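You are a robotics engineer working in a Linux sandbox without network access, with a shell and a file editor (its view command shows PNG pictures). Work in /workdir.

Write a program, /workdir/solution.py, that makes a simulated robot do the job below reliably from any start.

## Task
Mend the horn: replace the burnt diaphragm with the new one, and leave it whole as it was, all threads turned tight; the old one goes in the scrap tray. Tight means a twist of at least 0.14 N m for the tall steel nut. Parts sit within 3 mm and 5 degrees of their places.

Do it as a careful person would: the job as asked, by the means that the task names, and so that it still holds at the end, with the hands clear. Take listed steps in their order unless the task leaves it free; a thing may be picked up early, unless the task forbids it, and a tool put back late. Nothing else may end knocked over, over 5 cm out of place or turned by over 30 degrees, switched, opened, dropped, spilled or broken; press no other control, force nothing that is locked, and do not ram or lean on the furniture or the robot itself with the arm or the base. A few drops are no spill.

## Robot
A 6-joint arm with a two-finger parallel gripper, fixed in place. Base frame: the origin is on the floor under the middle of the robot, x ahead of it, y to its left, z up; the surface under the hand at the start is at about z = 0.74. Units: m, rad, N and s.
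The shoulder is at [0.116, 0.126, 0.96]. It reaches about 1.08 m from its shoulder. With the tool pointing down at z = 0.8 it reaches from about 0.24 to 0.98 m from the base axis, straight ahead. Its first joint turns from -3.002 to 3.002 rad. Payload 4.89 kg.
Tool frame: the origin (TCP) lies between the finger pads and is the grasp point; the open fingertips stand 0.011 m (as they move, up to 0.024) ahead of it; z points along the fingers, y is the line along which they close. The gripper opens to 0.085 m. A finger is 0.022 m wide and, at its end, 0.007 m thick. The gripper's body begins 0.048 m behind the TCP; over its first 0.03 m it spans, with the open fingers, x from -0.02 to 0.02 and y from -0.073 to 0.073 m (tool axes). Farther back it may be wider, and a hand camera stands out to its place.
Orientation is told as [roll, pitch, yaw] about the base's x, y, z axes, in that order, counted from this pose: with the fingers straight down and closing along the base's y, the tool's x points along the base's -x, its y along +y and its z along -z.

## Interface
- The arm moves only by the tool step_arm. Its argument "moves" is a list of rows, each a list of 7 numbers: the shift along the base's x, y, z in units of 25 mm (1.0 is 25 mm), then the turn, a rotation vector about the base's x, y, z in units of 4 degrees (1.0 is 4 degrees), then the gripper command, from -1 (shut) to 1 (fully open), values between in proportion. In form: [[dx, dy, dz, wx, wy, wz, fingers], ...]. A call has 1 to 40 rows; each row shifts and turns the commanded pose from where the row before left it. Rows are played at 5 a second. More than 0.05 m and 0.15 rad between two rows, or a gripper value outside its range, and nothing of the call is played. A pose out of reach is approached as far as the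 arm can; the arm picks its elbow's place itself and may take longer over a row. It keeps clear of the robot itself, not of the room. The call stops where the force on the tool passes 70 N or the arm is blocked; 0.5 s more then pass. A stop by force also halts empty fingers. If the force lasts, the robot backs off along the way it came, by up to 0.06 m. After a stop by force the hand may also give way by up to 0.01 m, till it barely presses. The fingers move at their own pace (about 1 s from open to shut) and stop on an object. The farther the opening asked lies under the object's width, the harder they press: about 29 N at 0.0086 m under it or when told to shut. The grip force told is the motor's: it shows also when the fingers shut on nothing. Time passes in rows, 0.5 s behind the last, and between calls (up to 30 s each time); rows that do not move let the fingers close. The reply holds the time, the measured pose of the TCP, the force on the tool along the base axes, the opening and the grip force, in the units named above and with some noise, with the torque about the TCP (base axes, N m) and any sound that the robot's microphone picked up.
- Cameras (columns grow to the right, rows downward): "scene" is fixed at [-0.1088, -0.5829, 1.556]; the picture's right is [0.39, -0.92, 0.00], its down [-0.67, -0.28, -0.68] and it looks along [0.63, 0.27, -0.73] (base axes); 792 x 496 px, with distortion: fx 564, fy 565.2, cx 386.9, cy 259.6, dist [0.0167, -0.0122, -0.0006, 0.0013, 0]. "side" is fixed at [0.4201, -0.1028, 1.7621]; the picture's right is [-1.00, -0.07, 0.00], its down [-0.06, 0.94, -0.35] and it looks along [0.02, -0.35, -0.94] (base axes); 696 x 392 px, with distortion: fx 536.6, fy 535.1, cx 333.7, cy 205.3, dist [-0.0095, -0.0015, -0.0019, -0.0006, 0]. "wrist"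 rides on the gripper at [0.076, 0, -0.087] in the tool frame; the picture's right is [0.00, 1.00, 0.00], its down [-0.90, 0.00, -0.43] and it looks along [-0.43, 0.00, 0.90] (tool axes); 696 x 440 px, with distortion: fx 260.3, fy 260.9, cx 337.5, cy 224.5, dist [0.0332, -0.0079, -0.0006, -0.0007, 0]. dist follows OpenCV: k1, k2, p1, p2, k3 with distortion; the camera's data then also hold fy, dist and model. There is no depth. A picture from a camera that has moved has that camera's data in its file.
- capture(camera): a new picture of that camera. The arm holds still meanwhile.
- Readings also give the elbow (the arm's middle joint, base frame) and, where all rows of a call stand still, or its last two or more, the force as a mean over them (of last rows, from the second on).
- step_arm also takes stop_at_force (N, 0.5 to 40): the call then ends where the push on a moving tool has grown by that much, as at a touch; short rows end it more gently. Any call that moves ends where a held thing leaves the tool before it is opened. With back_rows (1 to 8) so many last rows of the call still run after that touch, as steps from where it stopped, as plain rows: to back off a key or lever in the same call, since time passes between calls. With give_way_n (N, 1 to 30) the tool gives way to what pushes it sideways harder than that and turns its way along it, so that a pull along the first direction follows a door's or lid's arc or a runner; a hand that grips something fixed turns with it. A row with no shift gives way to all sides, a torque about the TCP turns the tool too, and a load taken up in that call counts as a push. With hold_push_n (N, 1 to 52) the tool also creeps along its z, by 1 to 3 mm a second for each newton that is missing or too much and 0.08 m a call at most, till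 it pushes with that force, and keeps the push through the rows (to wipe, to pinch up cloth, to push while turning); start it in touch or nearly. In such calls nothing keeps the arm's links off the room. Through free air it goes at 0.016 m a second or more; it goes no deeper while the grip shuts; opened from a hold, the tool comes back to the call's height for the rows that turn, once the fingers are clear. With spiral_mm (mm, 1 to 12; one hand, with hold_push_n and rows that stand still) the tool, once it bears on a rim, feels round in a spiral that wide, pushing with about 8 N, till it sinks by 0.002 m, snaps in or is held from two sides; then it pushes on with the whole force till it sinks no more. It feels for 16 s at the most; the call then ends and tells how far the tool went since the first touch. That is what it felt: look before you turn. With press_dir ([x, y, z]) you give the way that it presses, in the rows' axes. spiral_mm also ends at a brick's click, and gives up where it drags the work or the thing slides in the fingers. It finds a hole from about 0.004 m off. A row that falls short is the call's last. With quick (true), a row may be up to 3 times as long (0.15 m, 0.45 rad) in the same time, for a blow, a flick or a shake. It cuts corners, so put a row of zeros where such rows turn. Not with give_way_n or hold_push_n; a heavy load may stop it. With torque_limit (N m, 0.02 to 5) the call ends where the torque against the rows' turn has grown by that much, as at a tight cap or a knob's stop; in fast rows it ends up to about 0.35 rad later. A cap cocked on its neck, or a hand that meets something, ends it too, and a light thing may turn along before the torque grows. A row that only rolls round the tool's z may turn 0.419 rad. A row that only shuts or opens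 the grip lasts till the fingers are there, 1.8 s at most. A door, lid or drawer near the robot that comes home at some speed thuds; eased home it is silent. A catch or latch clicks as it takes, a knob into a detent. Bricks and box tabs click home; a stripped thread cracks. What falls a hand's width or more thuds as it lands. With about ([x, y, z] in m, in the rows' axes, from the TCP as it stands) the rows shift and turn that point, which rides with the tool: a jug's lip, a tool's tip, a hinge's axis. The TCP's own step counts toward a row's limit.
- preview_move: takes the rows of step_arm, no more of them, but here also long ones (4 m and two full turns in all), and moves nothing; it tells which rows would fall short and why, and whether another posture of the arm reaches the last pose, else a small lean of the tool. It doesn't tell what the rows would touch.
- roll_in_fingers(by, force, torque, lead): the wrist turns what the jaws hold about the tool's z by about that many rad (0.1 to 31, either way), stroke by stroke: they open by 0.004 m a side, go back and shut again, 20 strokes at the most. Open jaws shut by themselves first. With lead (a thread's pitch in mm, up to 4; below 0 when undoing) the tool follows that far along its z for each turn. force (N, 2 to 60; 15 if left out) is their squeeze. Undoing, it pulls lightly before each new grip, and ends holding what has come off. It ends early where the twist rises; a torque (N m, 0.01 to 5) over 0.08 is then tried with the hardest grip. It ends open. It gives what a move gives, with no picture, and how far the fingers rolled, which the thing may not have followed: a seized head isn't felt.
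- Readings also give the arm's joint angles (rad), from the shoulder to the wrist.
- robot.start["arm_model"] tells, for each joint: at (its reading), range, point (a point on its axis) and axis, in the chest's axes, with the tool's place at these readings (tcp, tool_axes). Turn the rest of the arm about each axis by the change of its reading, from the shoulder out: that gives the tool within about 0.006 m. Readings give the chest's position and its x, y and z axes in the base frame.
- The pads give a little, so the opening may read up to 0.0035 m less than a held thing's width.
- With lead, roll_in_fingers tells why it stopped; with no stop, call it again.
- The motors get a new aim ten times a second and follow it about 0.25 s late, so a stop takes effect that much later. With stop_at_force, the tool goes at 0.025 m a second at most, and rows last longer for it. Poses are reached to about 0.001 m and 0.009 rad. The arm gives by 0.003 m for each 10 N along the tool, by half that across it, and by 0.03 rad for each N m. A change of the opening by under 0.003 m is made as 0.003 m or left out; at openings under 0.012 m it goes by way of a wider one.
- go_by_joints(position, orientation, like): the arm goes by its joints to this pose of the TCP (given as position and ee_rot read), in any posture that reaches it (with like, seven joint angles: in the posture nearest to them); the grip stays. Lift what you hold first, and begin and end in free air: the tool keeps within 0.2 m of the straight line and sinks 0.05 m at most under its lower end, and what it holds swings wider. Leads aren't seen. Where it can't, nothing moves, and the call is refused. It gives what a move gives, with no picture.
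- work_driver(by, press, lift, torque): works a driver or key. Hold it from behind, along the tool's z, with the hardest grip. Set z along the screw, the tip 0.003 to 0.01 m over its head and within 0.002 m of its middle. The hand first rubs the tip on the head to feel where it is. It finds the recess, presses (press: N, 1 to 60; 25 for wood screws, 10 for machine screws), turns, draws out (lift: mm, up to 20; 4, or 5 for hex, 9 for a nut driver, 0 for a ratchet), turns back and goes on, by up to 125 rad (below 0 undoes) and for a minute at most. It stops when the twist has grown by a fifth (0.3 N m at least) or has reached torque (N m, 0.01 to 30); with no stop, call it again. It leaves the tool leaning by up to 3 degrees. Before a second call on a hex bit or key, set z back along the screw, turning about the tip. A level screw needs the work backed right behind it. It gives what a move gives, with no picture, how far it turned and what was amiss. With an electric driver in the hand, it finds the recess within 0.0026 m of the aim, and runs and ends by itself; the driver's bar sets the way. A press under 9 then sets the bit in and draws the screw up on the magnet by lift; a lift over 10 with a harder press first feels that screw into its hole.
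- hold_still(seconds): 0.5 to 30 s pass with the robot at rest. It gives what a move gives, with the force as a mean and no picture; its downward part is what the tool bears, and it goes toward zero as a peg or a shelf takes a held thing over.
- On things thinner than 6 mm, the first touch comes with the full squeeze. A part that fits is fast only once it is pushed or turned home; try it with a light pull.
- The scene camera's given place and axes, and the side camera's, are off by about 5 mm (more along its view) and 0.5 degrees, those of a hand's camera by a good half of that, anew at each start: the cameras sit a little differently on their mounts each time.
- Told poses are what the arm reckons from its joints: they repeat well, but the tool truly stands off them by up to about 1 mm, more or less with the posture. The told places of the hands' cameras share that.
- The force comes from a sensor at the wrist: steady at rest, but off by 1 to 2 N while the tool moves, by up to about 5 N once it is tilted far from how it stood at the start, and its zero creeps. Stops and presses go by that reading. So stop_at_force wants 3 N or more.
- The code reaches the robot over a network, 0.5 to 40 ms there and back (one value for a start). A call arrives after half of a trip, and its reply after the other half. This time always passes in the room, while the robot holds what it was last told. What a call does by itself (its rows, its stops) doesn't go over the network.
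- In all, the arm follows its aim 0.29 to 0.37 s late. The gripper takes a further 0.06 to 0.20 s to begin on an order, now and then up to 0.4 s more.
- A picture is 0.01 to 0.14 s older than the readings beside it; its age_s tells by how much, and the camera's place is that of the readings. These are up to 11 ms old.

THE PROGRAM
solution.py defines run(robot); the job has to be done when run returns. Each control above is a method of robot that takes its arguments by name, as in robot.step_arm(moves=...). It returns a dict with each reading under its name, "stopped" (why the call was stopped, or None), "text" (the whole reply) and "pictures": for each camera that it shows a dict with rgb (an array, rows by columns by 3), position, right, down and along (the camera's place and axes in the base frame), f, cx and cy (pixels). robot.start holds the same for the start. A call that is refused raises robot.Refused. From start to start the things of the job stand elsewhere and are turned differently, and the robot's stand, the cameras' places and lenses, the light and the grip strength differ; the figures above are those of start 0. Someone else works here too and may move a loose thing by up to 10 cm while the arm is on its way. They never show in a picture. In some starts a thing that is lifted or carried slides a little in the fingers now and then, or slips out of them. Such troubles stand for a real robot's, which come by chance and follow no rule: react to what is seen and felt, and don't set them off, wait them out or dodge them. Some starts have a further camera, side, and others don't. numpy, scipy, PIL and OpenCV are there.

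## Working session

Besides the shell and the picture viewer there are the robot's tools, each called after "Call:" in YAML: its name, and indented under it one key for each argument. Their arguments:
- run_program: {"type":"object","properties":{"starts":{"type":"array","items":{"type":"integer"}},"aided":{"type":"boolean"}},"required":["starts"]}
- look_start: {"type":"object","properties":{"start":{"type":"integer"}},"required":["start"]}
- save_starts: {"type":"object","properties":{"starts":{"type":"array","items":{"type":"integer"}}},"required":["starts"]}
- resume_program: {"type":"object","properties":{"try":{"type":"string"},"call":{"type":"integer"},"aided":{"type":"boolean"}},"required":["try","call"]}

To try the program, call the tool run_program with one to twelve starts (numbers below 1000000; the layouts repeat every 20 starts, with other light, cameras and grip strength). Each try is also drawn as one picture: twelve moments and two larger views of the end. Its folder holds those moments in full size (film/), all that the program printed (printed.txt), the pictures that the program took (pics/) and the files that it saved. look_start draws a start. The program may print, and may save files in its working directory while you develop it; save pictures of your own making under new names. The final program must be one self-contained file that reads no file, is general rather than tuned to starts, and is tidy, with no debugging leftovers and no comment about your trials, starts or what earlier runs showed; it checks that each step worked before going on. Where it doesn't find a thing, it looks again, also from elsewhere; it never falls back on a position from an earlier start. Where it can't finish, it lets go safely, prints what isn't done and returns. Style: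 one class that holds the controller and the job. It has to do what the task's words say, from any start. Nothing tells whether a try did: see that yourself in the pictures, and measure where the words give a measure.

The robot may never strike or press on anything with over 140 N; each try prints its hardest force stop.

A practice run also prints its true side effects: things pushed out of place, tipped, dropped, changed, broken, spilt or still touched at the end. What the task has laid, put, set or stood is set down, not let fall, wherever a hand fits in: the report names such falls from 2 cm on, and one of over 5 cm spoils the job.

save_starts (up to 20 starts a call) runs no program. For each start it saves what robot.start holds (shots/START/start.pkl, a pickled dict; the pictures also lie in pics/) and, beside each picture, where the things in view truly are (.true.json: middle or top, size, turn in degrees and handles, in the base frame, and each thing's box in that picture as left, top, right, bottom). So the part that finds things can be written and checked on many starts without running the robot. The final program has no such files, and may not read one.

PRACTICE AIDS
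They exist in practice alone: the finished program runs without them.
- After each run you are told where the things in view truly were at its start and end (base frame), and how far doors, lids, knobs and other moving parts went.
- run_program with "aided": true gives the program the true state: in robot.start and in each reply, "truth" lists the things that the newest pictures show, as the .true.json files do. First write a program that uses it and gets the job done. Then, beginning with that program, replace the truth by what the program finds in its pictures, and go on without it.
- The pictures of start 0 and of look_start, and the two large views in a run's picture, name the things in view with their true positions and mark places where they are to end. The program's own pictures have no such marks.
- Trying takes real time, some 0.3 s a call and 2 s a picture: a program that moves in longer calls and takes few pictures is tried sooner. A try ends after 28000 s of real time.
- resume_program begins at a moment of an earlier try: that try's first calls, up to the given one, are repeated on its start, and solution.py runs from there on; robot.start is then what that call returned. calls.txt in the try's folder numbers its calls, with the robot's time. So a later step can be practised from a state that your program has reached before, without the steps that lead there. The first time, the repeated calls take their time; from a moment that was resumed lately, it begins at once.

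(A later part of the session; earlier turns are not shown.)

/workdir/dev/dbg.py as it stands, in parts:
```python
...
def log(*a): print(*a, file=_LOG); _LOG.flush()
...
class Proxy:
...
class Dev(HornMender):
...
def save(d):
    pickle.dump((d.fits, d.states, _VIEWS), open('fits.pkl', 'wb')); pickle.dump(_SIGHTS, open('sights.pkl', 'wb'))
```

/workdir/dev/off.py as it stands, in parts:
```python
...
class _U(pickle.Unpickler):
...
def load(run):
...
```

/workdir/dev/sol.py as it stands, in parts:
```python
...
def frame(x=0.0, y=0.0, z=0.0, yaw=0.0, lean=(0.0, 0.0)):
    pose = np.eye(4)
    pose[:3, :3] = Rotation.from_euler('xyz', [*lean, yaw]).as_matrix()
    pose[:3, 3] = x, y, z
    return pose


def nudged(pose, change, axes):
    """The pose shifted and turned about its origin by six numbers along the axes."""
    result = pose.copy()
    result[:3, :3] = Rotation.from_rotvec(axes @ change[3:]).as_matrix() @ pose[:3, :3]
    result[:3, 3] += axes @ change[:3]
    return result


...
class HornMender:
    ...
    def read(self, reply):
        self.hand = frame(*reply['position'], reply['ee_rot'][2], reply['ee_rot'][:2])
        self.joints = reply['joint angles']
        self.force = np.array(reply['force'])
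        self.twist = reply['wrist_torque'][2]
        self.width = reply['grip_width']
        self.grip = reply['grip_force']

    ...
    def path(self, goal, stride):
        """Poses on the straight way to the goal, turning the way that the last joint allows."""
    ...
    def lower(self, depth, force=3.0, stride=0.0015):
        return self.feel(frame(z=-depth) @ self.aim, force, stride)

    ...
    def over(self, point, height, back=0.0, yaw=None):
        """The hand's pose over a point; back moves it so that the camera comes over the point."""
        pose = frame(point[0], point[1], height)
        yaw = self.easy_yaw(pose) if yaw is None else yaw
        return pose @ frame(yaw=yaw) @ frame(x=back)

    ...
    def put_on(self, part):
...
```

```bash
cd /workdir && cat dev/dbg.py | head -150; cat dev/mk.sh; cat dev/lg.sh; cat dev/mkres.py | head -40
```

```text
# ------------------------------------------------------------------ DEV ONLY
import pickle, inspect as _insp, traceback
np.set_printoptions(linewidth=200, suppress=True, precision=2)
_LOG = open('log.txt', 'w')
def log(*a): print(*a, file=_LOG); _LOG.flush()
def _stack(n=2, m=7): return '<'.join(f.function for f in _insp.stack()[n:m] if f.function not in ('attempt', 'run', '<module>', 'wrapper'))
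_NAMES = {id(NUT): 'steel nut', id(COVER): 'cover', id(RING): 'damping', id(DIAPHRAGM): 'diaphragm'}
_VIEWS = {}; _SIGHTS = []
class Proxy:
    def __init__(s, r): s.r = r; s.start = r.start; s.Refused = r.Refused; s.n = 0; s.t = 0; s.truth = r.start.get('truth', [])
    def step_arm(s, **k):
        o = s.r.step_arm(**k); s.n += 1; s.t = o['time_s']
        extra = [l for l in o['text'].split('\n') if l.split(':')[0] not in ('time_s','position','ee_rot','force','wrist_torque','grip_width','grip_force','elbow','chest position','chest axes','joint angles','mean force','hardest press of base, trunk or arm so far','stops so far',"joints allow a turn about the tool's z of")]
        log(s.n, s.t, _stack(3, 7), len(k['moves']), 'p', o['position'], 'r', o['ee_rot'], 'q', o['joint angles'][-1], 'F', o['force'], 'Tz', o['wrist_torque'][2], 'w', o['grip_width'], o['grip_force'], *(['!!', extra] if extra else []))
        return o
    def capture(s, camera):
        o = s.r.capture(camera=camera); s.n += 1; s.truth = o.get('truth', [])
        log(s.n, s.t, 'CAPTURE', _stack(3, 7), '; '.join('%s %s y%s t%s' % (t['name'].split()[0] + t['name'].split()[-1][:3], t['centre'], t.get('yaw'), t.get('tilt')) for t in s.truth if 'centre' in t and 'leaflet' not in t['name'])[:600])
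        return o
INJECT = {}; SALT = 0
class Dev(HornMender):
    drops = 0
    def play(s, poses, **o):
        st = _stack(2, 9)
        if not hasattr(s, 'rng'): s.rng = np.random.default_rng([SALT, int(s.robot.start['pictures']['wrist']['rgb'].sum()) if 'wrist' in s.robot.start.get('pictures', {}) else 0])
        name = s.held and _NAMES[id(s.held.kind)]
        if name and st.startswith('move') and not any(k in st for k in ('feel_in', 'on_thread', 'move<start_thread', 'views_over')) and s.drops < INJECT.get('most', 0) and s.rng.random() < INJECT.get(name, 0):
            s.drops += 1; super().play(poses[:s.rng.integers(1, len(poses))]); part, s.held = s.held, None; opening = s.opening
            log('DROP', part.name, st, 'from', (inv(s.horn) @ part.pose)[:3, 3] * 1000); s.opening = s.width + 0.008; super().play([s.aim]); s.opening = opening; super().play([s.aim]); s.held = part
            if not s.gripping(part): s.lose()
            return s.play(poses[-1:] * 0 + s.path(poses[-1], 0.02), **o)
        return super().play(poses, **o)
    def view(s, picture, camera):
        v = super().view(picture, camera); v.n = s.robot.n; v.truth = s.robot.truth
        if camera == 'wrist': _VIEWS[v.n] = dict(picture={k: x for k, x in picture.items() if k != 'rgb'}, png=cv2.imencode('.png', picture['rgb'])[1], hand=v.hand, width=v.width, truth=v.truth)
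        return v
    def fit(s, views, kind, guess, spread, others=(), **k):
        m0 = s.mount
        f = super().fit(views, kind, guess, spread, others, **k)
        name = _NAMES.get(id(kind)) or ('damping' if len(kind.edges) == len(RING.edges) else 'horn body')
        up = {'steel nut': .0165, 'cover': .019, 'damping': .005, 'diaphragm': .006, 'horn body': -.046}[name]
        c = apply(f.pose, np.array([0, 0, up])); T = [t for t in views[-1].truth if name in t['name'] and 'centre' in t]
        err = ''
        if T:
            t = min(T, key=lambda t: norm(c - t['centre'])); err = 'ERR %s yaw %.1f tilt %s' % ((c - t['centre']) * 1000, np.degrees(wrap(heading(f.pose) - np.radians(t['yaw'] + 90))), t['tilt'])
        d = inv(guess) @ f.pose
        if 'measure_anyhow' not in _stack(2, 7) and 'sighting' not in _stack(2, 7): log('   FIT', name, _stack(2, 5), 'GOOD' if s.good(f) else 'BAD', 'shape %.2f col %.2f seen %.2f' % (f.shape, f.colour, f.seen), 'd', d[:3, 3] * 1000, np.degrees(Rotation.from_matrix(d[:3, :3]).as_rotvec()), 'tilt %.1f' % np.degrees(tilt(f.pose)), err)
        if 'sighting' not in _stack(2, 8): s.fits.append(dict(n=[v.n for v in views], views=[(v.hand, v.width) for v in views], truth=views[-1].truth, name=name, kind=kind, guess=guess, spread=spread, others=list(others), k=k, mount=m0, mount1=s.mount, found=f, stack=_stack(2, 6)))
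        return f
    def report(s, tag, part, views, pose):
        name = _NAMES[id(part.kind)]; c = s.middle(part.kind, pose)
        T = [t for v in views for t in v.truth if name in t['name'] and 'centre' in t]; t = min(T, key=lambda t: norm(c - t['centre'])) if T else None
        log('   ANY', tag, part.name, 'at', (c * 1000).round(), 'tilt %.0f' % np.degrees(tilt(pose)), 'true', t and (t['centre'], t['tilt']))
    def note(s, part, views, point, reach):
        _SIGHTS.append(dict(n=[v.n for v in views], part=[p is part for p in s.parts].index(True), point=point, height=0, reach=reach, state=pickle.dumps((s.mount, s.bench, s.horn, [(p.pose, p.fitted, p.lost) for p in s.parts]))))
    def close_sighting(s, part, views, pose):
        s.note(part, views, s.middle(part.kind, pose), 0.012); f = super().close_sighting(part, views, pose)
        s.report('close merit %.2f' % s.merit(part, f), part, views, f.pose); return f
    dragged = 0
    def search(s, part):
        super().search(part)
        if tilt(part.pose) > 1 and s.dragged < INJECT.get('drag', 0): s.dragged += 1; s.drag_clear(part); super().search(part)
    def drag_clear(s, part):
        log('DROP (drag)', part.name); super().drag_clear(part)
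    def best_grasp(s, part, pose):
        g = super().best_grasp(part, pose)
        if 'approach' in _stack(2, 3) and (tilt(pose) > 0.05 or g.cost > 2): log('   GRASP', part.name, 'at', (inv(s.horn) @ pose)[:3, 3] * 1000, 'tilt %.0f' % np.degrees(tilt(pose)), 'cost %.1f lean %.2f roll %.1f overlap %.4f' % (g.cost, tilt(g.hand), s.roll(g.hand), s.overlap(g.hand, part, part.kind.opening)))
        return g
    def sightings(s, part, views, point):
        s.note(part, views, point, 0.3); r = super().sightings(part, views, point)
        log('   ANY high: %d' % len(r)); return r
    def inspect(s):
        before = s.in_hand.copy(); part = s.held
        try: super().inspect()
        finally:
            name = _NAMES[id(part.kind)]; up = {'steel nut': .0165, 'cover': .019, 'damping': .005, 'diaphragm': .006}[name]
            T = [t for t in s.robot.truth if name in t['name'] and 'centre' in t]
            if T:
                t = min(T, key=lambda t: norm(s.hand[:3, 3] - t['centre'])); c = apply(inv(s.hand), np.array(t['centre']))
                log('   INHAND', name, 'true', c * 1000, 'yaw %.0f tilt %s' % (np.degrees(wrap(np.radians(t['yaw'] + 90) - heading(s.hand))), t['tilt']), 'before', apply(before, np.array([0, 0, up])) * 1000, 'after', apply(s.in_hand, np.array([0, 0, up])) * 1000, 'yaw %.1f tilt %.1f' % (np.degrees(heading(s.in_hand)), np.degrees(tilt(s.in_hand))), 'ASKEW' if s.askew else '')
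    def attempt(s, step):
        log('=====', getattr(step, 'func', step).__name__, [a.name for a in getattr(step, 'args', [])])
        def logged():
            try: step()
            except Exception as e:
                log('TROUBLE', repr(e)); raise
        r = super().attempt(logged)
        s.states.append((s.robot.n, {k: v for k, v in pickle.loads(pickle.dumps({k: v for k, v in vars(s).items() if k not in ('robot', 'fits', 'states', 'rng')})).items()}))
        return r
def run(robot):
    d = Dev(Proxy(robot)); d.fits = []; d.states = []
    try: d.run()
    except Exception: traceback.print_exc(); log(traceback.format_exc())
    save(d)
def save(d):
    pickle.dump((d.fits, d.states, _VIEWS), open('fits.pkl', 'wb')); pickle.dump(_SIGHTS, open('sights.pkl', 'wb'))
#!/bin/sh
cd /workdir; cat dev/sol.py dev/dbg.py > solution.py; [ -n "$1" ] && echo "$1" >> solution.py; python -c "import ast;ast.parse(open('solution.py').read())"
#!/bin/sh
# lg.sh run from to [keep]: compact log between two call numbers
python - "$@" <<'PY' | head -${N:-60}
import sys,re
run,a,b=sys.argv[1],int(sys.argv[2]),int(sys.argv[3]); keep=sys.argv[4].split(',') if len(sys.argv)>4 else []
n=0
for l in open(f'/workdir/runs/{run}/log.txt'):
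    l=re.sub(r"'hardest press[^']*',? ?|'stops so far[^']*',? ?",'',l.rstrip()).replace(' !! []',''); m=re.match(r'(\d+) ',l)
    if m: n=int(m[1])
    if not a<=n<=b: continue
    if 'CAPTURE' in l:
        head=l.split(' ')[:4]; ts=l.split(' ',4)[4].split('; ') if len(l.split(' '))>4 else []
        l=' '.join(head)+' '+'; '.join(t for t in ts if any(k in t for k in keep))
    l=re.sub(r'<(logged|take_off|<genexpr>)','',l); l=re.sub(r"; the commanded pose[^'\"]*(row's line[^\"]*)?",'',l); l=l.replace('the force on the tool changed by as much as was asked','touch').replace(', ',' ')
    print(l[:240])
PY
# mkres.py RUN CALL extra.py : solution.py that goes on from the state saved at the end of a step
import sys,base64,zlib; sys.path.insert(0,'dev')
from off import *
from off import _U
run,call=sys.argv[1],int(sys.argv[2])
fits,states,views=_U(open(f'runs/{run}/fits.pkl','rb')).load()
print([k for k,_ in states]); st=[s for k,s in states if k<=call][-1]
d={k:st[k] for k in ('aim','opening','axis','sidestep','wood','mount','bench','horn','tray')}
d['floor']=(st['floor_plan'].points[0],np.packbits(st['floor_plan'].free),len(st['floor_plan'].free))
d['parts']=[(p.pose,p.fitted,p.lost) for p in st['parts']]
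blob=base64.b64encode(zlib.compress(pickle.dumps(d))).decode()
src=open('dev/sol.py').read()+open('dev/dbg.py').read()+f'''
import base64, zlib
def restore(robot):
    st = pickle.loads(zlib.decompress(base64.b64decode({blob!r})))
    robot.start.setdefault('arm_model', dict(point=[[0, 0, 0]], tcp=[0, 0, 0], axis=[0, [0, 0, 0]])); robot.start.setdefault('pictures', {{}})
    d = Dev(Proxy(robot)); d.robot.n = {call}; d.fits = []; d.states = []
    for k in ('aim','opening','axis','sidestep','wood','mount','bench','horn','tray'): setattr(d, k, st[k])
    p0, bits, n = st['floor']; d.floor_plan = Record(points=d.grid(p0 + (0.45, 0.45, 0), 0.45, 0.005).reshape(-1, 3), free=np.unpackbits(bits)[:n].astype(bool))
    for p, (pose, fitted, lost) in zip(d.parts, st['parts']): p.pose, p.fitted, p.lost = pose, fitted, lost
    return d
def run(robot):
    d = restore(robot)
    try: experiment(d)
    except Exception: traceback.print_exc(); log(traceback.format_exc())
    save(d)
'''+open(sys.argv[3]).read()
open('solution.py','w').write(src)
```

```bash
cd /workdir && sh dev/mk.sh && cat dev/ev.sh dev/sheet.py dev/off.py | head -80
```

```text
#!/bin/sh
# ev.sh RUN : the notable events of a run
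python - "$@" <<'PY' | head -${N:-60}
import sys,re
for run in sys.argv[1:]:
    print('#####',run); n=0
    for l in open(f'/workdir/runs/{run}/log.txt'):
        l=re.sub(r"'hardest press[^']*',? ?|'stops so far[^']*',? ?",'',l.rstrip()).replace(' !! []',''); m=re.match(r'(\d+) ',l)
        if m: n=int(m[1])
        if l.startswith('====='): step=l[6:]; shown=False; continue
        bad=l.startswith(('TROUBLE','DROP','   GRASP')) or 'ASKEW' in l or ('ANY' in l and 'search' not in step) or (' BAD ' in l and 'FIT' in l and 'inspect' not in l and 'survey' not in l) or 'Traceback' in l or ('!!' in l and not re.search('changed by as much|torque grew|first touch',l))
        if bad:
            if not shown: print('==',step); shown=True
            l=re.sub(r' p \[.*!!',' !!',l); l=re.sub(r' d \[.*\] tilt',' tilt',l) if 'FIT' in l else l
            print(n,re.sub(' +',' ',l)[:170])
PY
import sys
from PIL import Image, ImageDraw
run=sys.argv[1]; ns=[int(a) for a in sys.argv[2:]]
W,H=348,260
im=Image.new('RGB',(W*4,H*((len(ns)+3)//4)))
for k,n in enumerate(ns):
    p=Image.open(f'runs/{run}/pics/{n:03d}_wrist.png').crop((164,110,164+W,110+H)); ImageDraw.Draw(p).text((4,4),str(n),fill='yellow'); im.paste(p,(k%4*W,k//4*H))
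im.save('dev/a.png')
import sys,pickle,json,glob,time,re; sys.path.insert(0,'dev')
from sol import *
import sol
np.set_printoptions(linewidth=200,suppress=True,precision=2)
class Fake:
    Refused=KeyError
    def __init__(s,n): s.start=pickle.load(open(f'shots/{n%20}/start.pkl','rb'))
def mender(n):
    m=HornMender(Fake(n)); v=m.view(m.robot.start['pictures']['wrist'],'wrist'); m.cam=inv(m.hand)@v.told; return m
def vload(m,f,w=.085):
    o=pickle.load(open(f,'rb')); v=m.view(o['pictures']['wrist'],'wrist'); v.hand=v.told@inv(m.cam); v.width=w; v.truth=o.get('truth'); return v
def overlay(m,v,kind,pose,others=(),size=480):
    e=m.edges_in_sight(v,kind,pose,others); al=m.project(v,apply(pose,kind.edges[:,:3])); uv=m.project(v,apply(pose,e[:,:3]))
    c=(al.min(0)+al.max(0))/2; h=(al.max(0)-al.min(0)).max()/2*1.25+6; k=size/2/h
    M=np.array([[k,0,size/2-k*c[0]],[0,k,size/2-k*c[1]]]); im=cv2.warpAffine((v.rgb[...,::-1]/255)**.65*255,M,(size,size),flags=cv2.INTER_CUBIC).clip(0,255).astype(np.uint8)
    for a in uv: cv2.circle(im,tuple(int(z*16) for z in M@np.r_[a,1]),20,(0,255,0),-1,16,4)
    return im
def sheet(ims,f='dev/a.png',cols=4):
    ims=list(ims)
    while len(ims)%cols: ims.append(ims[0]*0)
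    cv2.imwrite(f,np.vstack([np.hstack(ims[i:i+cols]) for i in range(0,len(ims),cols)]))
class _U(pickle.Unpickler):
    def find_class(s,mod,name):
        return getattr(sol,name) if name in ('HornMender',) else super().find_class(mod,name)
def load(run):
    fits,states,views=_U(open(f'runs/{run}/fits.pkl','rb')).load()
    m=HornMender(Fake(int(run.split('start')[1])))
    def view(n):
        d=views[n]; p=dict(d['picture'],rgb=cv2.imdecode(d['png'],1)); v=m.view(p,'wrist'); v.hand=d['hand']; v.width=d['width']; v.truth=d['truth']; v.n=n; return v
    def state(n):
        st=[s for k,s in states if k<=n][-1]
        for k in ('mount','bench','horn','floor_plan','tray'): setattr(m,k,st[k])
        for a,b in zip(m.parts,st['parts']): a.pose,a.fitted,a.lost=b.pose,b.fitted,b.lost
    return m,fits,view,state,views
```

Call:
run_program:
  starts: [95,97]
  aided: true

```text
start 95: the program ran to its end; ended at 1130 s after 637 calls; force stops 0; side effects: none; picture: runs/038_start95/film.png
truly, at the start (base frame, m): new diaphragm middle [0.497, 0.1, 0.773], turned -68.0 degrees; blue rear cover middle [0.534, 0.26, 0.864], turned -90.0 degrees; tall steel nut middle [0.576, 0.26, 0.866], turned -90.0 degrees; tall steel nut middle [0.513, 0.297, 0.866], turned -90.0 degrees; tall steel nut middle [0.513, 0.224, 0.866], turned -90.0 degrees; scrap tray top [0.631, 0.039, 0.744], turned -81.0 degrees; green spares carton middle [0.497, 0.1, 0.752], turned -93.0 degrees; scrap tray middle [0.631, 0.039, 0.751], turned -81.0 degrees; horn body middle [0.534, 0.26, 0.799], turned -90.0 degrees; horn tweeter leaflet middle [0.849, 0.131, 0.873], turned -93.0 degrees; blue relay middle [0.566, -0.202, 0.753], turned -98.0 degrees; black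 thumb nut middle [0.516, -0.208, 0.75], turned -90.0 degrees
truly, at the end (base frame, m): new diaphragm middle [0.533, 0.259, 0.851], turned -89.0 degrees; blue rear cover middle [0.533, 0.26, 0.864], turned -90.0 degrees; tall steel nut middle [0.575, 0.26, 0.866], turned 16.0 degrees; tall steel nut middle [0.512, 0.296, 0.866], turned 3.0 degrees; tall steel nut middle [0.512, 0.223, 0.866], turned 20.0 degrees; burnt diaphragm middle [0.632, 0.039, 0.753], turned -100.0 degrees; scrap tray top [0.631, 0.039, 0.744], turned -81.0 degrees; horn body middle [0.533, 0.26, 0.799], turned -90.0 degrees; green spares carton middle [0.497, 0.1, 0.752], turned -93.0 degrees; scrap tray middle [0.631, 0.039, 0.751], turned -81.0 degrees; horn tweeter leaflet middle [0.849, 0.131, 0.873], turned -93.0 degrees
The horn is mended.

start 97: the program ran to its end; ended at 1451 s after 809 calls; force stops 0; side effects: none; picture: runs/038_start97/film.png
truly, at the start (base frame, m): new diaphragm middle [0.484, 0.055, 0.773], turned -35.0 degrees; blue rear cover middle [0.534, 0.21, 0.864], turned -90.0 degrees; tall steel nut middle [0.576, 0.21, 0.866], turned -90.0 degrees; tall steel nut middle [0.513, 0.246, 0.866], turned -90.0 degrees; tall steel nut middle [0.513, 0.174, 0.866], turned -90.0 degrees; scrap tray top [0.448, -0.109, 0.744], turned -115.0 degrees; horn body middle [0.534, 0.21, 0.799], turned -90.0 degrees; green spares carton middle [0.484, 0.055, 0.752], turned -60.0 degrees
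truly, at the end (base frame, m): new diaphragm middle [0.534, 0.21, 0.851], turned -90.0 degrees; blue rear cover middle [0.534, 0.211, 0.864], turned -90.0 degrees; tall steel nut middle [0.576, 0.21, 0.866], turned -23.0 degrees; tall steel nut middle [0.513, 0.247, 0.866], turned 27.0 degrees; tall steel nut middle [0.513, 0.174, 0.866], turned -23.0 degrees; burnt diaphragm middle [0.45, -0.11, 0.753], turned -125.0 degrees; scrap tray top [0.448, -0.109, 0.744], turned -115.0 degrees; horn body middle [0.534, 0.21, 0.799], turned -90.0 degrees; green spares carton middle [0.484, 0.055, 0.752], turned -60.0 degrees; horn tweeter leaflet middle [0.799, 0.021, 0.873], turned -108.0 degrees; scrap tray middle [0.448, -0.109, 0.751], turned -115.0 degrees
Trying again: nut 2 has left the fingers
Trying again: nut 2 does not come away
Trying again: nut 3 has left the fingers
Trying again: nut 3 has left the fingers
The horn is mended.
```

```bash
cd /workdir && grep -n "=====" runs/038_start95/log.txt | head -30; python - <<'E'
import re
a=[l.split() for l in open('runs/037_start95/calls.txt')]
b=[l.split() for l in open('runs/038_start95/calls.txt')]
f=lambda x:''.join('c' if l[3]=='capture' else '.' for l in x)
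A,B=f(a),f(b)
for k in range(0,700,100): print(k,A[k:k+100]); print(k,B[k:k+100]); print()
for k in range(700,1300,100): print(k,A[k:k+100])
n=0
for l in open('runs/038_start95/log.txt'):
    m=re.match(r'(\d+) ',l)
    if m:n=m[1]
    if l.startswith('====='): print(n,l.strip())
E
```

```text
1:===== survey []
41:===== search ['the new diaphragm']
67:===== find_tray []
71:===== take_off ['nut 1']
141:===== take_off ['nut 2']
212:===== take_off ['nut 3']
283:===== take_off ['the cover']
325:===== take_off ['the damping ring']
359:===== scrap []
401:===== put_on ['the new diaphragm']
444:===== put_on ['the damping ring']
482:===== put_on ['the cover']
529:===== screw_on ['nut 1']
610:===== screw_on ['nut 2']
685:===== screw_on ['nut 3']
764:===== check_tight ['nut 1']
782:===== check_tight ['nut 2']
801:===== check_tight ['nut 3']
826:===== <lambda> []
0 ..c.c..c..c..c.......c..c..c.....c..c..c....c..c..c..c...c..........................................
0 ..c.c..c..c..c.......c..c..c.....c..c..c....c..c..c..c...c..........................................

100 c..c..c.....c....c..........................................c..c..c.....c....c......................
100 c..c..c.....c....c..........................................c..c..c.....c....c......................

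200 ....................c..c..c.....c....c.....c..c..c.....c....c.....c..c..c.......c..c..c....c..c..c..
200 ....................c..c..c.....c....c.....c..c..c.....c....c.....c..c..c.....c....c.....c..c..c....

300 ..c.....c..c..c.....c....c.....c..c..c.....c....c.....c..c..c......c...c........c....c.....c..c..c..
300 .c....c.....c..c..c.....c....c.....c..c..c........c....c.....c..c..c.........c....c.....c..c..c.....

400 ..c..c..c....c.........c..c..c....c..c..c....c...........c..c..c....c..c..c............c..c..c....c.
400 ....................................................c.....c..c..c...................................

500 .c..c....c...........c..c..c....c..c..c............c..c..c....c..c..c....c...........c..c..c....c..c
500 ................c.....c...c..c......................................................c...............

600 ..c............c..c..c....c..c..c....c...........c..c..c....c..c..c............c..c..c....c..c..c...
600 c................c...................

700 .c...........c..c..c....c..c..c............c..c..c....c..c..c....c...........c..c..c....c..c..c.....
800 .......c..c..c....c..c..c....c...........c..c..c....c..c..c............c..c..c....c..c..c....c......
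900 .....c..c..c....c..c..c............c..c..c....c..c..c....c...........c..c..c....c..c..c............c
1000 ..c..c....c..c..c....c...........c..c..c....c..c..c............c..c..c....c..c..c....c...........c..
1100 c..c....c..c..c............c..c..c....c..c..c....c...........c..c..c....c..c..c.............c..c..c.
1200 ...c..c..c....c...........c..c..c....c..c..c............c..c..c....c..c..c....c......
0 ===== survey []
28 ===== search ['the new diaphragm']
51 ===== find_tray []
54 ===== take_off ['nut 1']
113 ===== take_off ['nut 2']
173 ===== take_off ['nut 3']
233 ===== take_off ['the cover']
256 ===== take_off ['the damping ring']
279 ===== scrap []
302 ===== put_on ['the new diaphragm']
325 ===== put_on ['the damping ring']
351 ===== put_on ['the cover']
378 ===== screw_on ['nut 1']
448 ===== screw_on ['nut 2']
512 ===== screw_on ['nut 3']
580 ===== check_tight ['nut 1']
596 ===== check_tight ['nut 2']
613 ===== check_tight ['nut 3']
636 ===== <lambda> []
```

```bash
cd /workdir && N=50 sh dev/ev.sh 038_start97
```

```text
##### 038_start97
== take_off ['nut 2']
159 159 291.6 play<feel<take_up<unscrew 8 !! ['stopped in row 8: the held thing left the tool; the commanded pose is now the measured one']
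159 TROUBLE RuntimeError('nut 2 has left the fingers')
171  ANY high: 1
182  ANY close merit 0.79 nut 2 at [513. 247. 875.] tilt 2 true ([0.513, 0.246, 0.871], 0)
194 TROUBLE RuntimeError('nut 2 does not come away')
== take_off ['nut 3']
283 283 514.6 play<feel<lower<travel 16 !! ['heard: thud', 'stopped in row 5: the held thing left the tool; the commanded pose is now the measured one']
283 TROUBLE RuntimeError('nut 3 has left the fingers')
295  ANY high: 1
306  ANY close merit 0.78 nut 3 at [375. 140. 760.] tilt 1 true ([0.375, 0.14, 0.756], 0)
322 322 584.4 play<feel<lower<travel 16 !! ['stopped in row 13: the held thing left the tool; the commanded pose is now the measured one']
322 TROUBLE RuntimeError('nut 3 has left the fingers')
334  ANY high: 2
345  ANY close merit 0.62 nut 3 at [349. 141. 750.] tilt 90 true ([0.352, 0.139, 0.749], 90)
345  GRASP nut 3 at [-167.84 -79.77 -95.75] tilt 90 cost 4.5 lean 0.00 roll 0.5 overlap 0.0000
356  INHAND steel nut true [-11.68 -0.51 -19.9 ] yaw -180 tilt 90 before [-11.35 0.02 -19.55] after [-11.69 0.2 -19.55] yaw -90.0 tilt 90.0 ASKEW
362  INHAND steel nut true [-11.95 -0.21 -20.02] yaw -179 tilt 90 before [-11.69 0.2 -19.55] after [-11.71 -0.16 -19.55] yaw -90.0 tilt 90.0 ASKEW
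== screw_on ['nut 3']
643  GRASP nut 3 at [-150.01 -87.34 -95.75] tilt 90 cost 2.7 lean 0.60 roll 1.5 overlap 0.0000
654  INHAND steel nut true [ 4.7 0.19 -24.69] yaw 180 tilt 90 before [ 3.45 0.23 -24.49] after [ 4.03 0.37 -24.49] yaw 179.9 tilt 55.6 ASKEW
660  INHAND steel nut true [ 4.33 -0.31 -25.02] yaw -114 tilt 1 before [ 4.03 0.37 -24.49] after [ 4.53 -0.31 -24.49] yaw 179.9 tilt 55.6 ASKEW
```

```bash
cd /workdir && cat > dev/mkres.py <<'E'
# mkres.py RUN STATECALL RESUMECALL extra.py : solution.py that goes on from the state saved at the end of a step
import sys,base64,zlib; sys.path.insert(0,'dev')
from off import *
from off import _U
run,call,at=sys.argv[1],int(sys.argv[2]),int(sys.argv[3])
fits,states,views=_U(open(f'runs/{run}/fits.pkl','rb')).load()
print([k for k,_ in states]); st=[s for k,s in states if k<=call][-1]
KEYS=('axis','sidestep','gains','mount','bench','horn','tray','floor_plan')
d={k:st[k] for k in KEYS}
d['parts']=[(p.pose,p.fitted,p.lost) for p in st['parts']]
blob=base64.b64encode(zlib.compress(pickle.dumps(d))).decode()
src=open('dev/sol.py').read()+open('dev/dbg.py').read()+f'''
import base64, zlib
def restore(robot):
    st = pickle.loads(zlib.decompress(base64.b64decode({blob!r})))
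    robot.start.setdefault('arm_model', dict(point=[[0, 0, 0]], tcp=[0, 0, 0], axis=[0, [0, 0, 0]])); robot.start.setdefault('pictures', {{}})
    d = Dev(Proxy(robot)); d.robot.n = {at}; d.fits = []; d.states = []
    for k in {KEYS!r}: setattr(d, k, st[k])
    for p, (pose, fitted, lost) in zip(d.parts, st['parts']): p.pose, p.fitted, p.lost = pose, fitted, lost
    return d
def run(robot):
    d = restore(robot)
    try: experiment(d)
    except Exception: traceback.print_exc(); log(traceback.format_exc())
    save(d)
'''+open(sys.argv[4]).read()
open('solution.py','w').write(src)
E
cat > dev/e2.py <<'E'
def experiment(d):
    d.ring.lost = True
    for _ in range(2):
        try: d.put_on(d.ring); break
        except RuntimeError as e: log('TROUBLE', repr(e))
E
python dev/mkres.py 038_start95 325 423 dev/e2.py; ls -la solution.py; sed -n 376,392p runs/037_start95/calls.txt
```

```text
[28, 51, 54, 113, 173, 233, 256, 279, 302, 325, 351, 378, 448, 512, 580, 596, 613, 636, 637]
-rw-r--r-- 1 agent agent 742732 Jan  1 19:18 solution.py
376 666.0 s step_arm
377 668.2 s step_arm
378 669.2 s step_arm
379 671.0 s step_arm
380 672.2 s step_arm
381 672.2 s capture
382 673.9 s step_arm
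383 676.3 s step_arm
384 683.4 s step_arm
385 684.2 s step_arm
386 684.2 s capture
387 685.4 s step_arm
388 688.7 s step_arm
389 690.1 s step_arm
390 690.9 s step_arm
391 691.9 s step_arm
392 691.9 s capture
```

Call:
resume_program:
  try: "037_start95"
  call: 423
  aided: true

```text
start 95: the program ran to its end; ended at 923 s after 96 calls; force stops 0; side effects: none; picture: runs/039_start95/film.png
truly, at the start (base frame, m): new diaphragm middle [0.497, 0.1, 0.773], turned -68.0 degrees; blue rear cover middle [0.534, 0.26, 0.864], turned -90.0 degrees; tall steel nut middle [0.576, 0.26, 0.866], turned -90.0 degrees; tall steel nut middle [0.513, 0.297, 0.866], turned -90.0 degrees; tall steel nut middle [0.513, 0.224, 0.866], turned -90.0 degrees; scrap tray top [0.631, 0.039, 0.744], turned -81.0 degrees; green spares carton middle [0.497, 0.1, 0.752], turned -93.0 degrees; scrap tray middle [0.631, 0.039, 0.751], turned -81.0 degrees; horn body middle [0.534, 0.26, 0.799], turned -90.0 degrees; horn tweeter leaflet middle [0.849, 0.131, 0.873], turned -93.0 degrees; blue relay middle [0.566, -0.202, 0.753], turned -98.0 degrees; black thumb nut middle [0.516, -0.208, 0.75], turned -90.0 degrees
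truly, at the end (base frame, m): new diaphragm middle [0.534, 0.26, 0.851], turned -90.0 degrees; orange damping ring middle [0.289, 0.146, 0.745], turned -103.0 degrees; blue rear cover middle [0.512, 0.439, 0.759], turned -58.0 degrees; tall steel nut middle [0.363, 0.259, 0.756], turned -124.0 degrees; tall steel nut middle [0.374, 0.199, 0.756], turned -135.0 degrees; tall steel nut middle [0.373, 0.319, 0.756], turned -115.0 degrees; burnt diaphragm middle [0.631, 0.038, 0.753], turned -100.0 degrees; scrap tray top [0.631, 0.039, 0.744], turned -81.0 degrees; green spares carton middle [0.497, 0.1, 0.752], turned -93.0 degrees; horn body middle [0.534, 0.26, 0.799], turned -90.0 degrees; scrap tray middle [0.631, 0.039, 0.751], turned -81.0 degrees; black thumb nut middle [0.469, -0.208, 0.75], turned -90.0 degrees; black thumb nut middle [0.516, -0.208, 0.75], turned -90.0 degrees; blue relay middle [0.566, -0.202, 0.753], turned -98.0 degrees
```

```bash
cd /workdir && N=75 sh dev/lg.sh 039_start95 444 520 orange | cut -c1-330; grep '!!' runs/039_start95/log.txt | sed 's/.*!!//' | sort | uniq -c | cut -c1-500
```

```text
444 781.0 play<views_around<views_over<search 2 p [0.2885 0.1451 0.8062] r [0.003 0.002 2.145] q -2.094 F [0.2 -0.4 0.0] Tz 0.0 w 0.0851 0.0
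445 781.0 CAPTURE views_around<views_over<search<search orangerin [0.289 0.146 0.745] y-103.0 t0
   ANY close merit 0.88 the damping ring at [289. 146. 745.] tilt 0 true ([0.289 0.146 0.745] 0)
   GRASP the damping ring at [-245.25 -112.88 -105.  ] tilt 0 cost 23.9 lean 0.00 roll 0.1 overlap 0.0000
446 783.9 play<move<rise<travel 8 p [0.2883 0.1445 0.9554] r [0.003 0.002 2.145] q -2.096 F [-0.3 0.0 0.0] Tz -0.03 w 0.068 0.1
447 788.1 play<move<travel<approach 18 p [0.2888 0.1449 0.9554] r [0.004 0.004 -0.041] q 0.086 F [-0.1 -0.6 -0.1] Tz 0.0 w 0.068 0.0
448 795.2 play<feel<lower<travel 17 p [0.2887 0.1453 0.7937] r [0.004 0.004 -0.041] q 0.086 F [0.0 -0.4 0.5] Tz 0.01 w 0.068 0.1
449 796.0 play<fingers<approach<pick 1 p [0.2886 0.1453 0.7937] r [0.004 0.004 -0.041] q 0.086 F [0.1 -0.6 0.2] Tz 0.0 w 0.068 0.1
450 796.0 CAPTURE approach<pick<pick_square<put_on orangerin [0.289 0.146 0.745] y-103.0 t0
   FIT damping measure<approach<pick GOOD shape 0.84 col 1.00 seen 0.62 d [ 0.   -0.51  0.  ] [ 0. -0.  0.] tilt 0.0 ERR [ 0.24 -0.37  0.  ] yaw 115.6 tilt 0
451 797.3 play<move<approach<pick 3 p [0.2894 0.1461 0.7917] r [0.004 0.004 -0.041] q 0.089 F [-0.4 -0.7 0.0] Tz 0.0 w 0.068 0.0
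452 799.1 play<feel<approach<pick 8 p [0.2888 0.1458 0.7771] r [0.004 0.004 -0.041] q 0.089 F [0.0 -0.3 -0.2] Tz 0.01 w 0.068 0.0 !! ["out of reach approached as far as the arm can: row 6 (row 6: the arm would meet the robot's body; short b
453 800.3 play<fingers<close_on<pick 1 p [0.2891 0.1457 0.776] r [0.004 0.004 -0.041] q 0.089 F [-0.5 -0.5 0.0] Tz 0.0 w 0.0459 0.0
454 801.5 play<fingers<back_off<close_on 1 p [0.2891 0.1457 0.776] r [0.004 0.004 -0.041] q 0.089 F [-0.8 -0.5 -0.1] Tz 0.01 w 0.068 0.1
455 803.1 play<move<back_off<close_on 5 p [0.2887 0.1458 0.8059] r [0.004 0.004 -0.041] q 0.089 F [-0.3 -0.5 -0.3] Tz -0.02 w 0.068 0.0
TROUBLE RuntimeError('the fingers did not close on the damping ring')
456 804.4 play<fingers<search<search 1 p [0.2891 0.1457 0.807] r [0.004 0.004 -0.041] q 0.089 F [-0.6 -0.3 -0.1] Tz -0.01 w 0.0851 0.0
457 807.6 play<move<rise<travel 13 p [0.2886 0.1456 1.0637] r [0.004 0.004 -0.041] q 0.087 F [0.0 -0.1 -0.5] Tz -0.01 w 0.0851 0.0
458 809.0 play<move<travel<views_over 4 p [0.3409 0.1173 1.0635] r [0.002 0.003 -0.063] q 0.002 F [0.0 -0.4 -0.2] Tz 0.0 w 0.0851 0.1
459 810.2 play<move<travel<views_over 3 p [0.34 0.1165 1.0498] r [0.002 0.003 -0.063] q -0.002 F [-0.4 0.0 0.0] Tz 0.0 w 0.0851 0.1
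460 811.0 play<spin<views_around<views_over 1 p [0.3399 0.1165 1.0499] r [0.002 0.002 -0.063] q -0.002 F [-0.4 -0.1 0.2] Tz 0.0 w 0.0851 0.0
461 812.1 play<views_around<views_over<search 2 p [0.34 0.1165 1.0499] r [0.002 0.003 -0.063] q -0.002 F [-0.4 -0.2 0.0] Tz 0.0 w 0.0851 0.0
462 812.1 CAPTURE views_around<views_over<search<search orangerin [0.289 0.146 0.745] y-103.0 t0
463 814.0 play<spin<views_around<views_over 6 p [0.3399 0.1165 1.0499] r [0.0 -0.002 -2.162] q 2.1 F [-0.7 -0.1 0.1] Tz 0.01 w 0.0851 0.1
464 815.0 play<views_around<views_over<search 2 p [0.3399 0.1165 1.0499] r [0.0 -0.002 -2.161] q 2.098 F [-0.7 -0.1 0.2] Tz 0.01 w 0.0851 0.1
465 815.0 CAPTURE views_around<views_over<search<search orangerin [0.289 0.146 0.745] y-103.0 t0
466 817.9 play<spin<views_around<views_over 11 p [0.3401 0.1167 1.0498] r [0.0 -0.005 2.047] q -2.114 F [0.1 0.0 0.2] Tz 0.0 w 0.0851 0.1
467 818.9 play<views_around<views_over<search 2 p [0.34 0.1167 1.0498] r [0.0 -0.003 2.042] q -2.108 F [0.0 -0.2 0.1] Tz -0.01 w 0.0851 0.0
468 818.9 CAPTURE views_around<views_over<search<search orangerin [0.289 0.146 0.745] y-103.0 t0
   ANY high: 1
469 825.2 play<move<travel<views_over 17 p [0.2878 0.1446 0.955] r [-0.002 0.0 0.053] q -0.003 F [-0.6 -0.5 0.7] Tz 0.01 w 0.0851 0.0
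470 831.8 play<feel<lower<travel 15 p [0.2878 0.1445 0.8053] r [-0.002 0.0 0.053] q -0.005 F [-0.6 0.0 0.3] Tz 0.01 w 0.0851 0.0
471 832.6 play<spin<views_around<views_over 1 p [0.2879 0.1445 0.8053] r [-0.002 0.0 0.053] q -0.005 F [-0.9 0.1 0.2] Tz 0.01 w 0.0851 0.1
472 833.6 play<views_around<views_over<search 2 p [0.2879 0.1445 0.8053] r [-0.002 0.0 0.053] q -0.005 F [-0.8 0.1 0.7] Tz 0.01 w 0.0851 0.1
473 833.6 CAPTURE views_around<views_over<search<search orangerin [0.289 0.146 0.745] y-103.0 t0
474 835.5 play<spin<views_around<views_over 6 p [0.2879 0.1444 0.8053] r [0.003 -0.003 -2.06] q 2.11 F [0.0 -0.2 0.4] Tz 0.0 w 0.0851 0.0
475 836.5 play<views_around<views_over<search 2 p [0.2879 0.1444 0.8053] r [0.004 -0.003 -2.056] q 2.105 F [0.1 -0.4 0.1] Tz 0.0 w 0.0851 0.2
476 836.5 CAPTURE views_around<views_over<search<search orangerin [0.289 0.146 0.745] y-103.0 t0
477 839.4 play<spin<views_around<views_over 11 p [0.2877 0.1449 0.8052] r [0.005 -0.002 2.156] q -2.108 F [-0.2 -0.3 -0.1] Tz 0.01 w 0.0851 0.0
478 840.4 play<views_around<views_over<search 2 p [0.2878 0.1449 0.8053] r [0.004 -0.002 2.151] q -2.103 F [-0.5 -0.6 -0.1] Tz 0.01 w 0.0851 0.0
479 840.4 CAPTURE views_around<views_over<search<search orangerin [0.289 0.146 0.745] y-103.0 t0
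   ANY close merit 0.88 the damping ring at [289. 146. 745.] tilt 0 true ([0.289 0.146 0.745] 0)
   GRASP the damping ring at [-245.16 -112.79 -105.  ] tilt 0 cost 24.0 lean 0.00 roll -0.7 overlap 0.0000
DROP (drag) the damping ring
480 843.2 play<fingers<drag_clear<drag_clear 1 p [0.2878 0.1449 0.8053] r [0.004 -0.004 2.151] q -2.103 F [-0.5 -0.3 -0.1] Tz 0.01 w 0.0 20.7
481 845.4 play<move<rise<travel 8 p [0.2876 0.1445 0.9551] r [0.004 -0.004 2.151] q -2.105 F [0.1 -0.7 -0.2] Tz -0.02 w 0.0 20.7
482 849.4 play<move<travel<drag_clear 17 p [0.2882 0.1452 0.9549] r [-0.001 -0.003 0.056] q -0.007 F [-0.4 -0.5 0.4] Tz 0.0 w 0.0 20.5
483 856.5 play<feel<lower<travel 17 p [0.2885 0.1453 0.7938] r [-0.001 -0.003 0.056] q -0.007 F [-0.2 -0.3 -0.2] Tz 0.01 w 0.0 20.4
484 861.3 play<feel<lower<drag_clear 21 p [0.2882 0.1455 0.7814] r [-0.001 -0.003 0.056] q -0.007 F [-0.5 -0.4 -0.1] Tz 0.02 w 0.0 20.4
485 863.1 play<move<rise<drag_clear 6 p [0.2883 0.1453 0.8112] r [-0.001 -0.003 0.056] q -0.007 F [-0.5 -0.7 -0.4] Tz -0.01 w 0.0 21.2
486 865.0 play<fingers<search<search 1 p [0.2884 0.1453 0.8112] r [-0.001 -0.003 0.056] q -0.007 F [-0.4 -0.7 -0.4] Tz -0.01 w 0.0848 0.0
487 868.2 play<move<rise<travel 13 p [0.2882 0.1453 1.0678] r [-0.001 -0.003 0.056] q -0.007 F [-0.6 0.2 -1.0] Tz -0.01 w 0.0848 0.1
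488 869.6 play<move<travel<views_over 4 p [0.316 0.181 1.0672] r [0.004 -0.002 0.185] q -0.014 F [-0.4 -0.5 -0.8] Tz 0.0 w 0.0848 0.0
489 870.8 play<move<travel<views_over 3 p [0.3163 0.1812 1.0507] r [0.0 0.005 0.177] q -0.002 F [0.2 -0.5 -0.1] Tz 0.01 w 0.0848 0.1
490 871.6 play<spin<views_around<views_over 1 p [0.3163 0.1812 1.0507] r [0.0 0.005 0.177] q -0.002 F [0.0 -0.4 0.0] Tz 0.01 w 0.0848 0.0
491 872.7 play<views_around<views_over<search 2 p [0.3163 0.1812 1.0507] r [0.0 0.005 0.177] q -0.002 F [0.2 -0.5 0.0] Tz 0.01 w 0.0848 0.2
492 872.7 CAPTURE views_around<views_over<search<search orangerin [0.289 0.146 0.745] y-103.0 t0
493 874.6 play<spin<views_around<views_over 6 p [0.316 0.1811 1.05] r [-0.002 0.002 -1.934] q 2.107 F [-0.3 -0.2 -0.1] Tz 0.0 w 0.0848 0.1
494 875.6 play<views_around<views_over<search 2 p [0.3159 0.1811 1.05] r [-0.002 0.002 -1.932] q 2.103 F [-0.2 -0.4 -0.3] Tz 0.0 w 0.0848 0.2
495 875.6 CAPTURE views_around<views_over<search<search orangerin [0.289 0.146 0.745] y-103.0 t0
496 878.5 play<spin<views_around<views_over 11 p [0.316 0.1814 1.05] r [-0.003 0.0 2.276] q -2.101 F [-0.5 0.1 -0.1] Tz 0.0 w 0.0848 0.1
497 879.5 play<views_around<views_over<search 2 p [0.316 0.1813 1.0501] r [-0.004 0.0 2.27] q -2.098 F [-0.5 0.2 0.0] Tz 0.0 w 0.0848 0.1
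498 879.5 CAPTURE views_around<views_over<search<search orangerin [0.289 0.146 0.745] y-103.0 t0
   ANY high: 1
499 886.0 play<move<travel<views_over 18 p [0.2886 0.1452 0.9554] r [0.0 0.003 0.045] q 0.003 F [-0.3 0.0 0.0] Tz 0.02 w 0.0848 0.0
500 892.6 play<feel<lower<travel 15 p [0.2884 0.1447 0.8062] r [0.0 0.003 0.045] q 0.0 F [-0.3 -0.5 0.0] Tz 0.01 w 0.0848 0.2
501 893.5 play<spin<views_around<views_over 1 p [0.2884 0.1447 0.8064] r [0.0 0.003 0.045] q 0.0 F [-0.4 -0.5 0.2] Tz 0.01 w 0.0848 0.1
502 894.5 play<views_around<views_over<search 2 p [0.2884 0.1447 0.8064] r [0.0 0.003 0.045] q 0.0 F [-0.4 -0.7 0.1] Tz 0.01 w 0.0848 0.1
503 894.5 CAPTURE views_around<views_over<search<search orangerin [0.289 0.146 0.745] y-103.0 t0
504 896.3 play<spin<views_around<views_over 6 p [0.2889 0.1451 0.8064] r [-0.002 0.0 -2.054] q 2.101 F [-0.4 0.4 -0.1] Tz 0.02 w 0.0848 0.0
505 897.4 play<views_around<views_over<search 2 p [0.2889 0.1451 0.8064] r [-0.002 0.0 -2.051] q 2.098 F [-0.1 0.3 0.2] Tz 0.01 w 0.0848 0.1
506 897.4 CAPTURE views_around<views_over<search<search orangerin [0.289 0.146 0.745] y-103.0 t0
507 900.2 play<spin<views_around<views_over 11 p [0.2884 0.1453 0.8062] r [0.0 0.004 2.15] q -2.1 F [-0.1 0.0 -0.3] Tz 0.0 w 0.0848 0.0
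508 901.2 play<views_around<views_over<search 2 p [0.2885 0.1452 0.8063] r [0.0 0.004 2.147] q -2.096 F [0.2 -0.1 0.0] Tz 0.0 w 0.0848 0.1
509 901.2 CAPTURE views_around<views_over<search<search orangerin [0.289 0.146 0.745] y-103.0 t0
      2  ["out of reach, approached as far as the arm can: row 6 (row 6: the arm would meet the robot's body; short by 0.003 m and 0.0 rad)"]
```

```bash
cd /workdir && cat > dev/e3.py <<'E'
def experiment(d):
    log('axis', d.axis, d.sidestep)
    first = True
    for bearing in (0.56, 0.0, -0.6, -1.1, 1.0):
        for lean, yaw in ((0, 0), (0, 1.5), (0.15, 0), (0.3, 0), (0.5, 0), (0.8, 0)):
            row = ''
            for r in (0.30, 0.285, 0.27, 0.25, 0.23, 0.21, 0.19, 0.17):
                p = d.axis + r * np.array([np.cos(bearing), np.sin(bearing)])
                base = d.over(p, d.bench + 0.023)
                goal = nudged(base @ frame(yaw=yaw), np.r_[0, 0, 0, 0, lean, 0], frame(yaw=bearing)[:3, :3])
                rows, last = [], d.aim
                for pose in (frame(z=0.15) @ goal, frame(z=0.03) @ goal, goal):
                    shift = (pose - last)[:3, 3]; turn = Rotation.from_matrix(pose[:3, :3] @ last[:3, :3].T).as_rotvec()
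                    rows.append([*(shift / 0.025).tolist(), *(np.degrees(turn) / 4).tolist(), 0.6]); last = pose
                try: o = d.robot.r.preview_move(moves=rows); t = o['text']
                except Exception as e: t = 'REFUSED ' + str(e)
                if first: log(list(o), t); first = False
                bad = 'short' in t and 'no row' not in t.lower() and 'none' not in t.lower()
                row += ' %.3f:%s' % (r, 'X' if bad else 'ok')
                if bad: row += '  ' + t.replace('\n', ' ')[:260]; break
            log('bearing', bearing, 'lean', lean, 'yaw', yaw, row)
E
python dev/mkres.py 038_start95 325 423 dev/e3.py
```

```text
[28, 51, 54, 113, 173, 233, 256, 279, 302, 325, 351, 378, 448, 512, 580, 596, 613, 636, 637]
```

Call:
resume_program:
  try: "037_start95"
  call: 423
  aided: true

```text
start 95: the program ran to its end; ended at 750 s after 155 calls; force stops 0; side effects: none; picture: runs/040_start95/film.png
truly, at the start (base frame, m): new diaphragm middle [0.497, 0.1, 0.773], turned -68.0 degrees; blue rear cover middle [0.534, 0.26, 0.864], turned -90.0 degrees; tall steel nut middle [0.576, 0.26, 0.866], turned -90.0 degrees; tall steel nut middle [0.513, 0.297, 0.866], turned -90.0 degrees; tall steel nut middle [0.513, 0.224, 0.866], turned -90.0 degrees; scrap tray top [0.631, 0.039, 0.744], turned -81.0 degrees; green spares carton middle [0.497, 0.1, 0.752], turned -93.0 degrees; scrap tray middle [0.631, 0.039, 0.751], turned -81.0 degrees; horn body middle [0.534, 0.26, 0.799], turned -90.0 degrees; horn tweeter leaflet middle [0.849, 0.131, 0.873], turned -93.0 degrees; blue relay middle [0.566, -0.202, 0.753], turned -98.0 degrees; black thumb nut middle [0.516, -0.208, 0.75], turned -90.0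 degrees
truly, at the end (base frame, m): new diaphragm middle [0.534, 0.26, 0.851], turned -90.0 degrees; orange damping ring middle [0.289, 0.146, 0.745], turned -103.0 degrees; blue rear cover middle [0.512, 0.439, 0.759], turned -58.0 degrees; tall steel nut middle [0.363, 0.259, 0.756], turned -124.0 degrees; tall steel nut middle [0.374, 0.199, 0.756], turned -135.0 degrees; tall steel nut middle [0.373, 0.319, 0.756], turned -115.0 degrees; burnt diaphragm middle [0.631, 0.038, 0.753], turned -100.0 degrees; scrap tray top [0.631, 0.039, 0.744], turned -81.0 degrees; horn body middle [0.534, 0.26, 0.799], turned -90.0 degrees; green spares carton middle [0.497, 0.1, 0.752], turned -93.0 degrees
```

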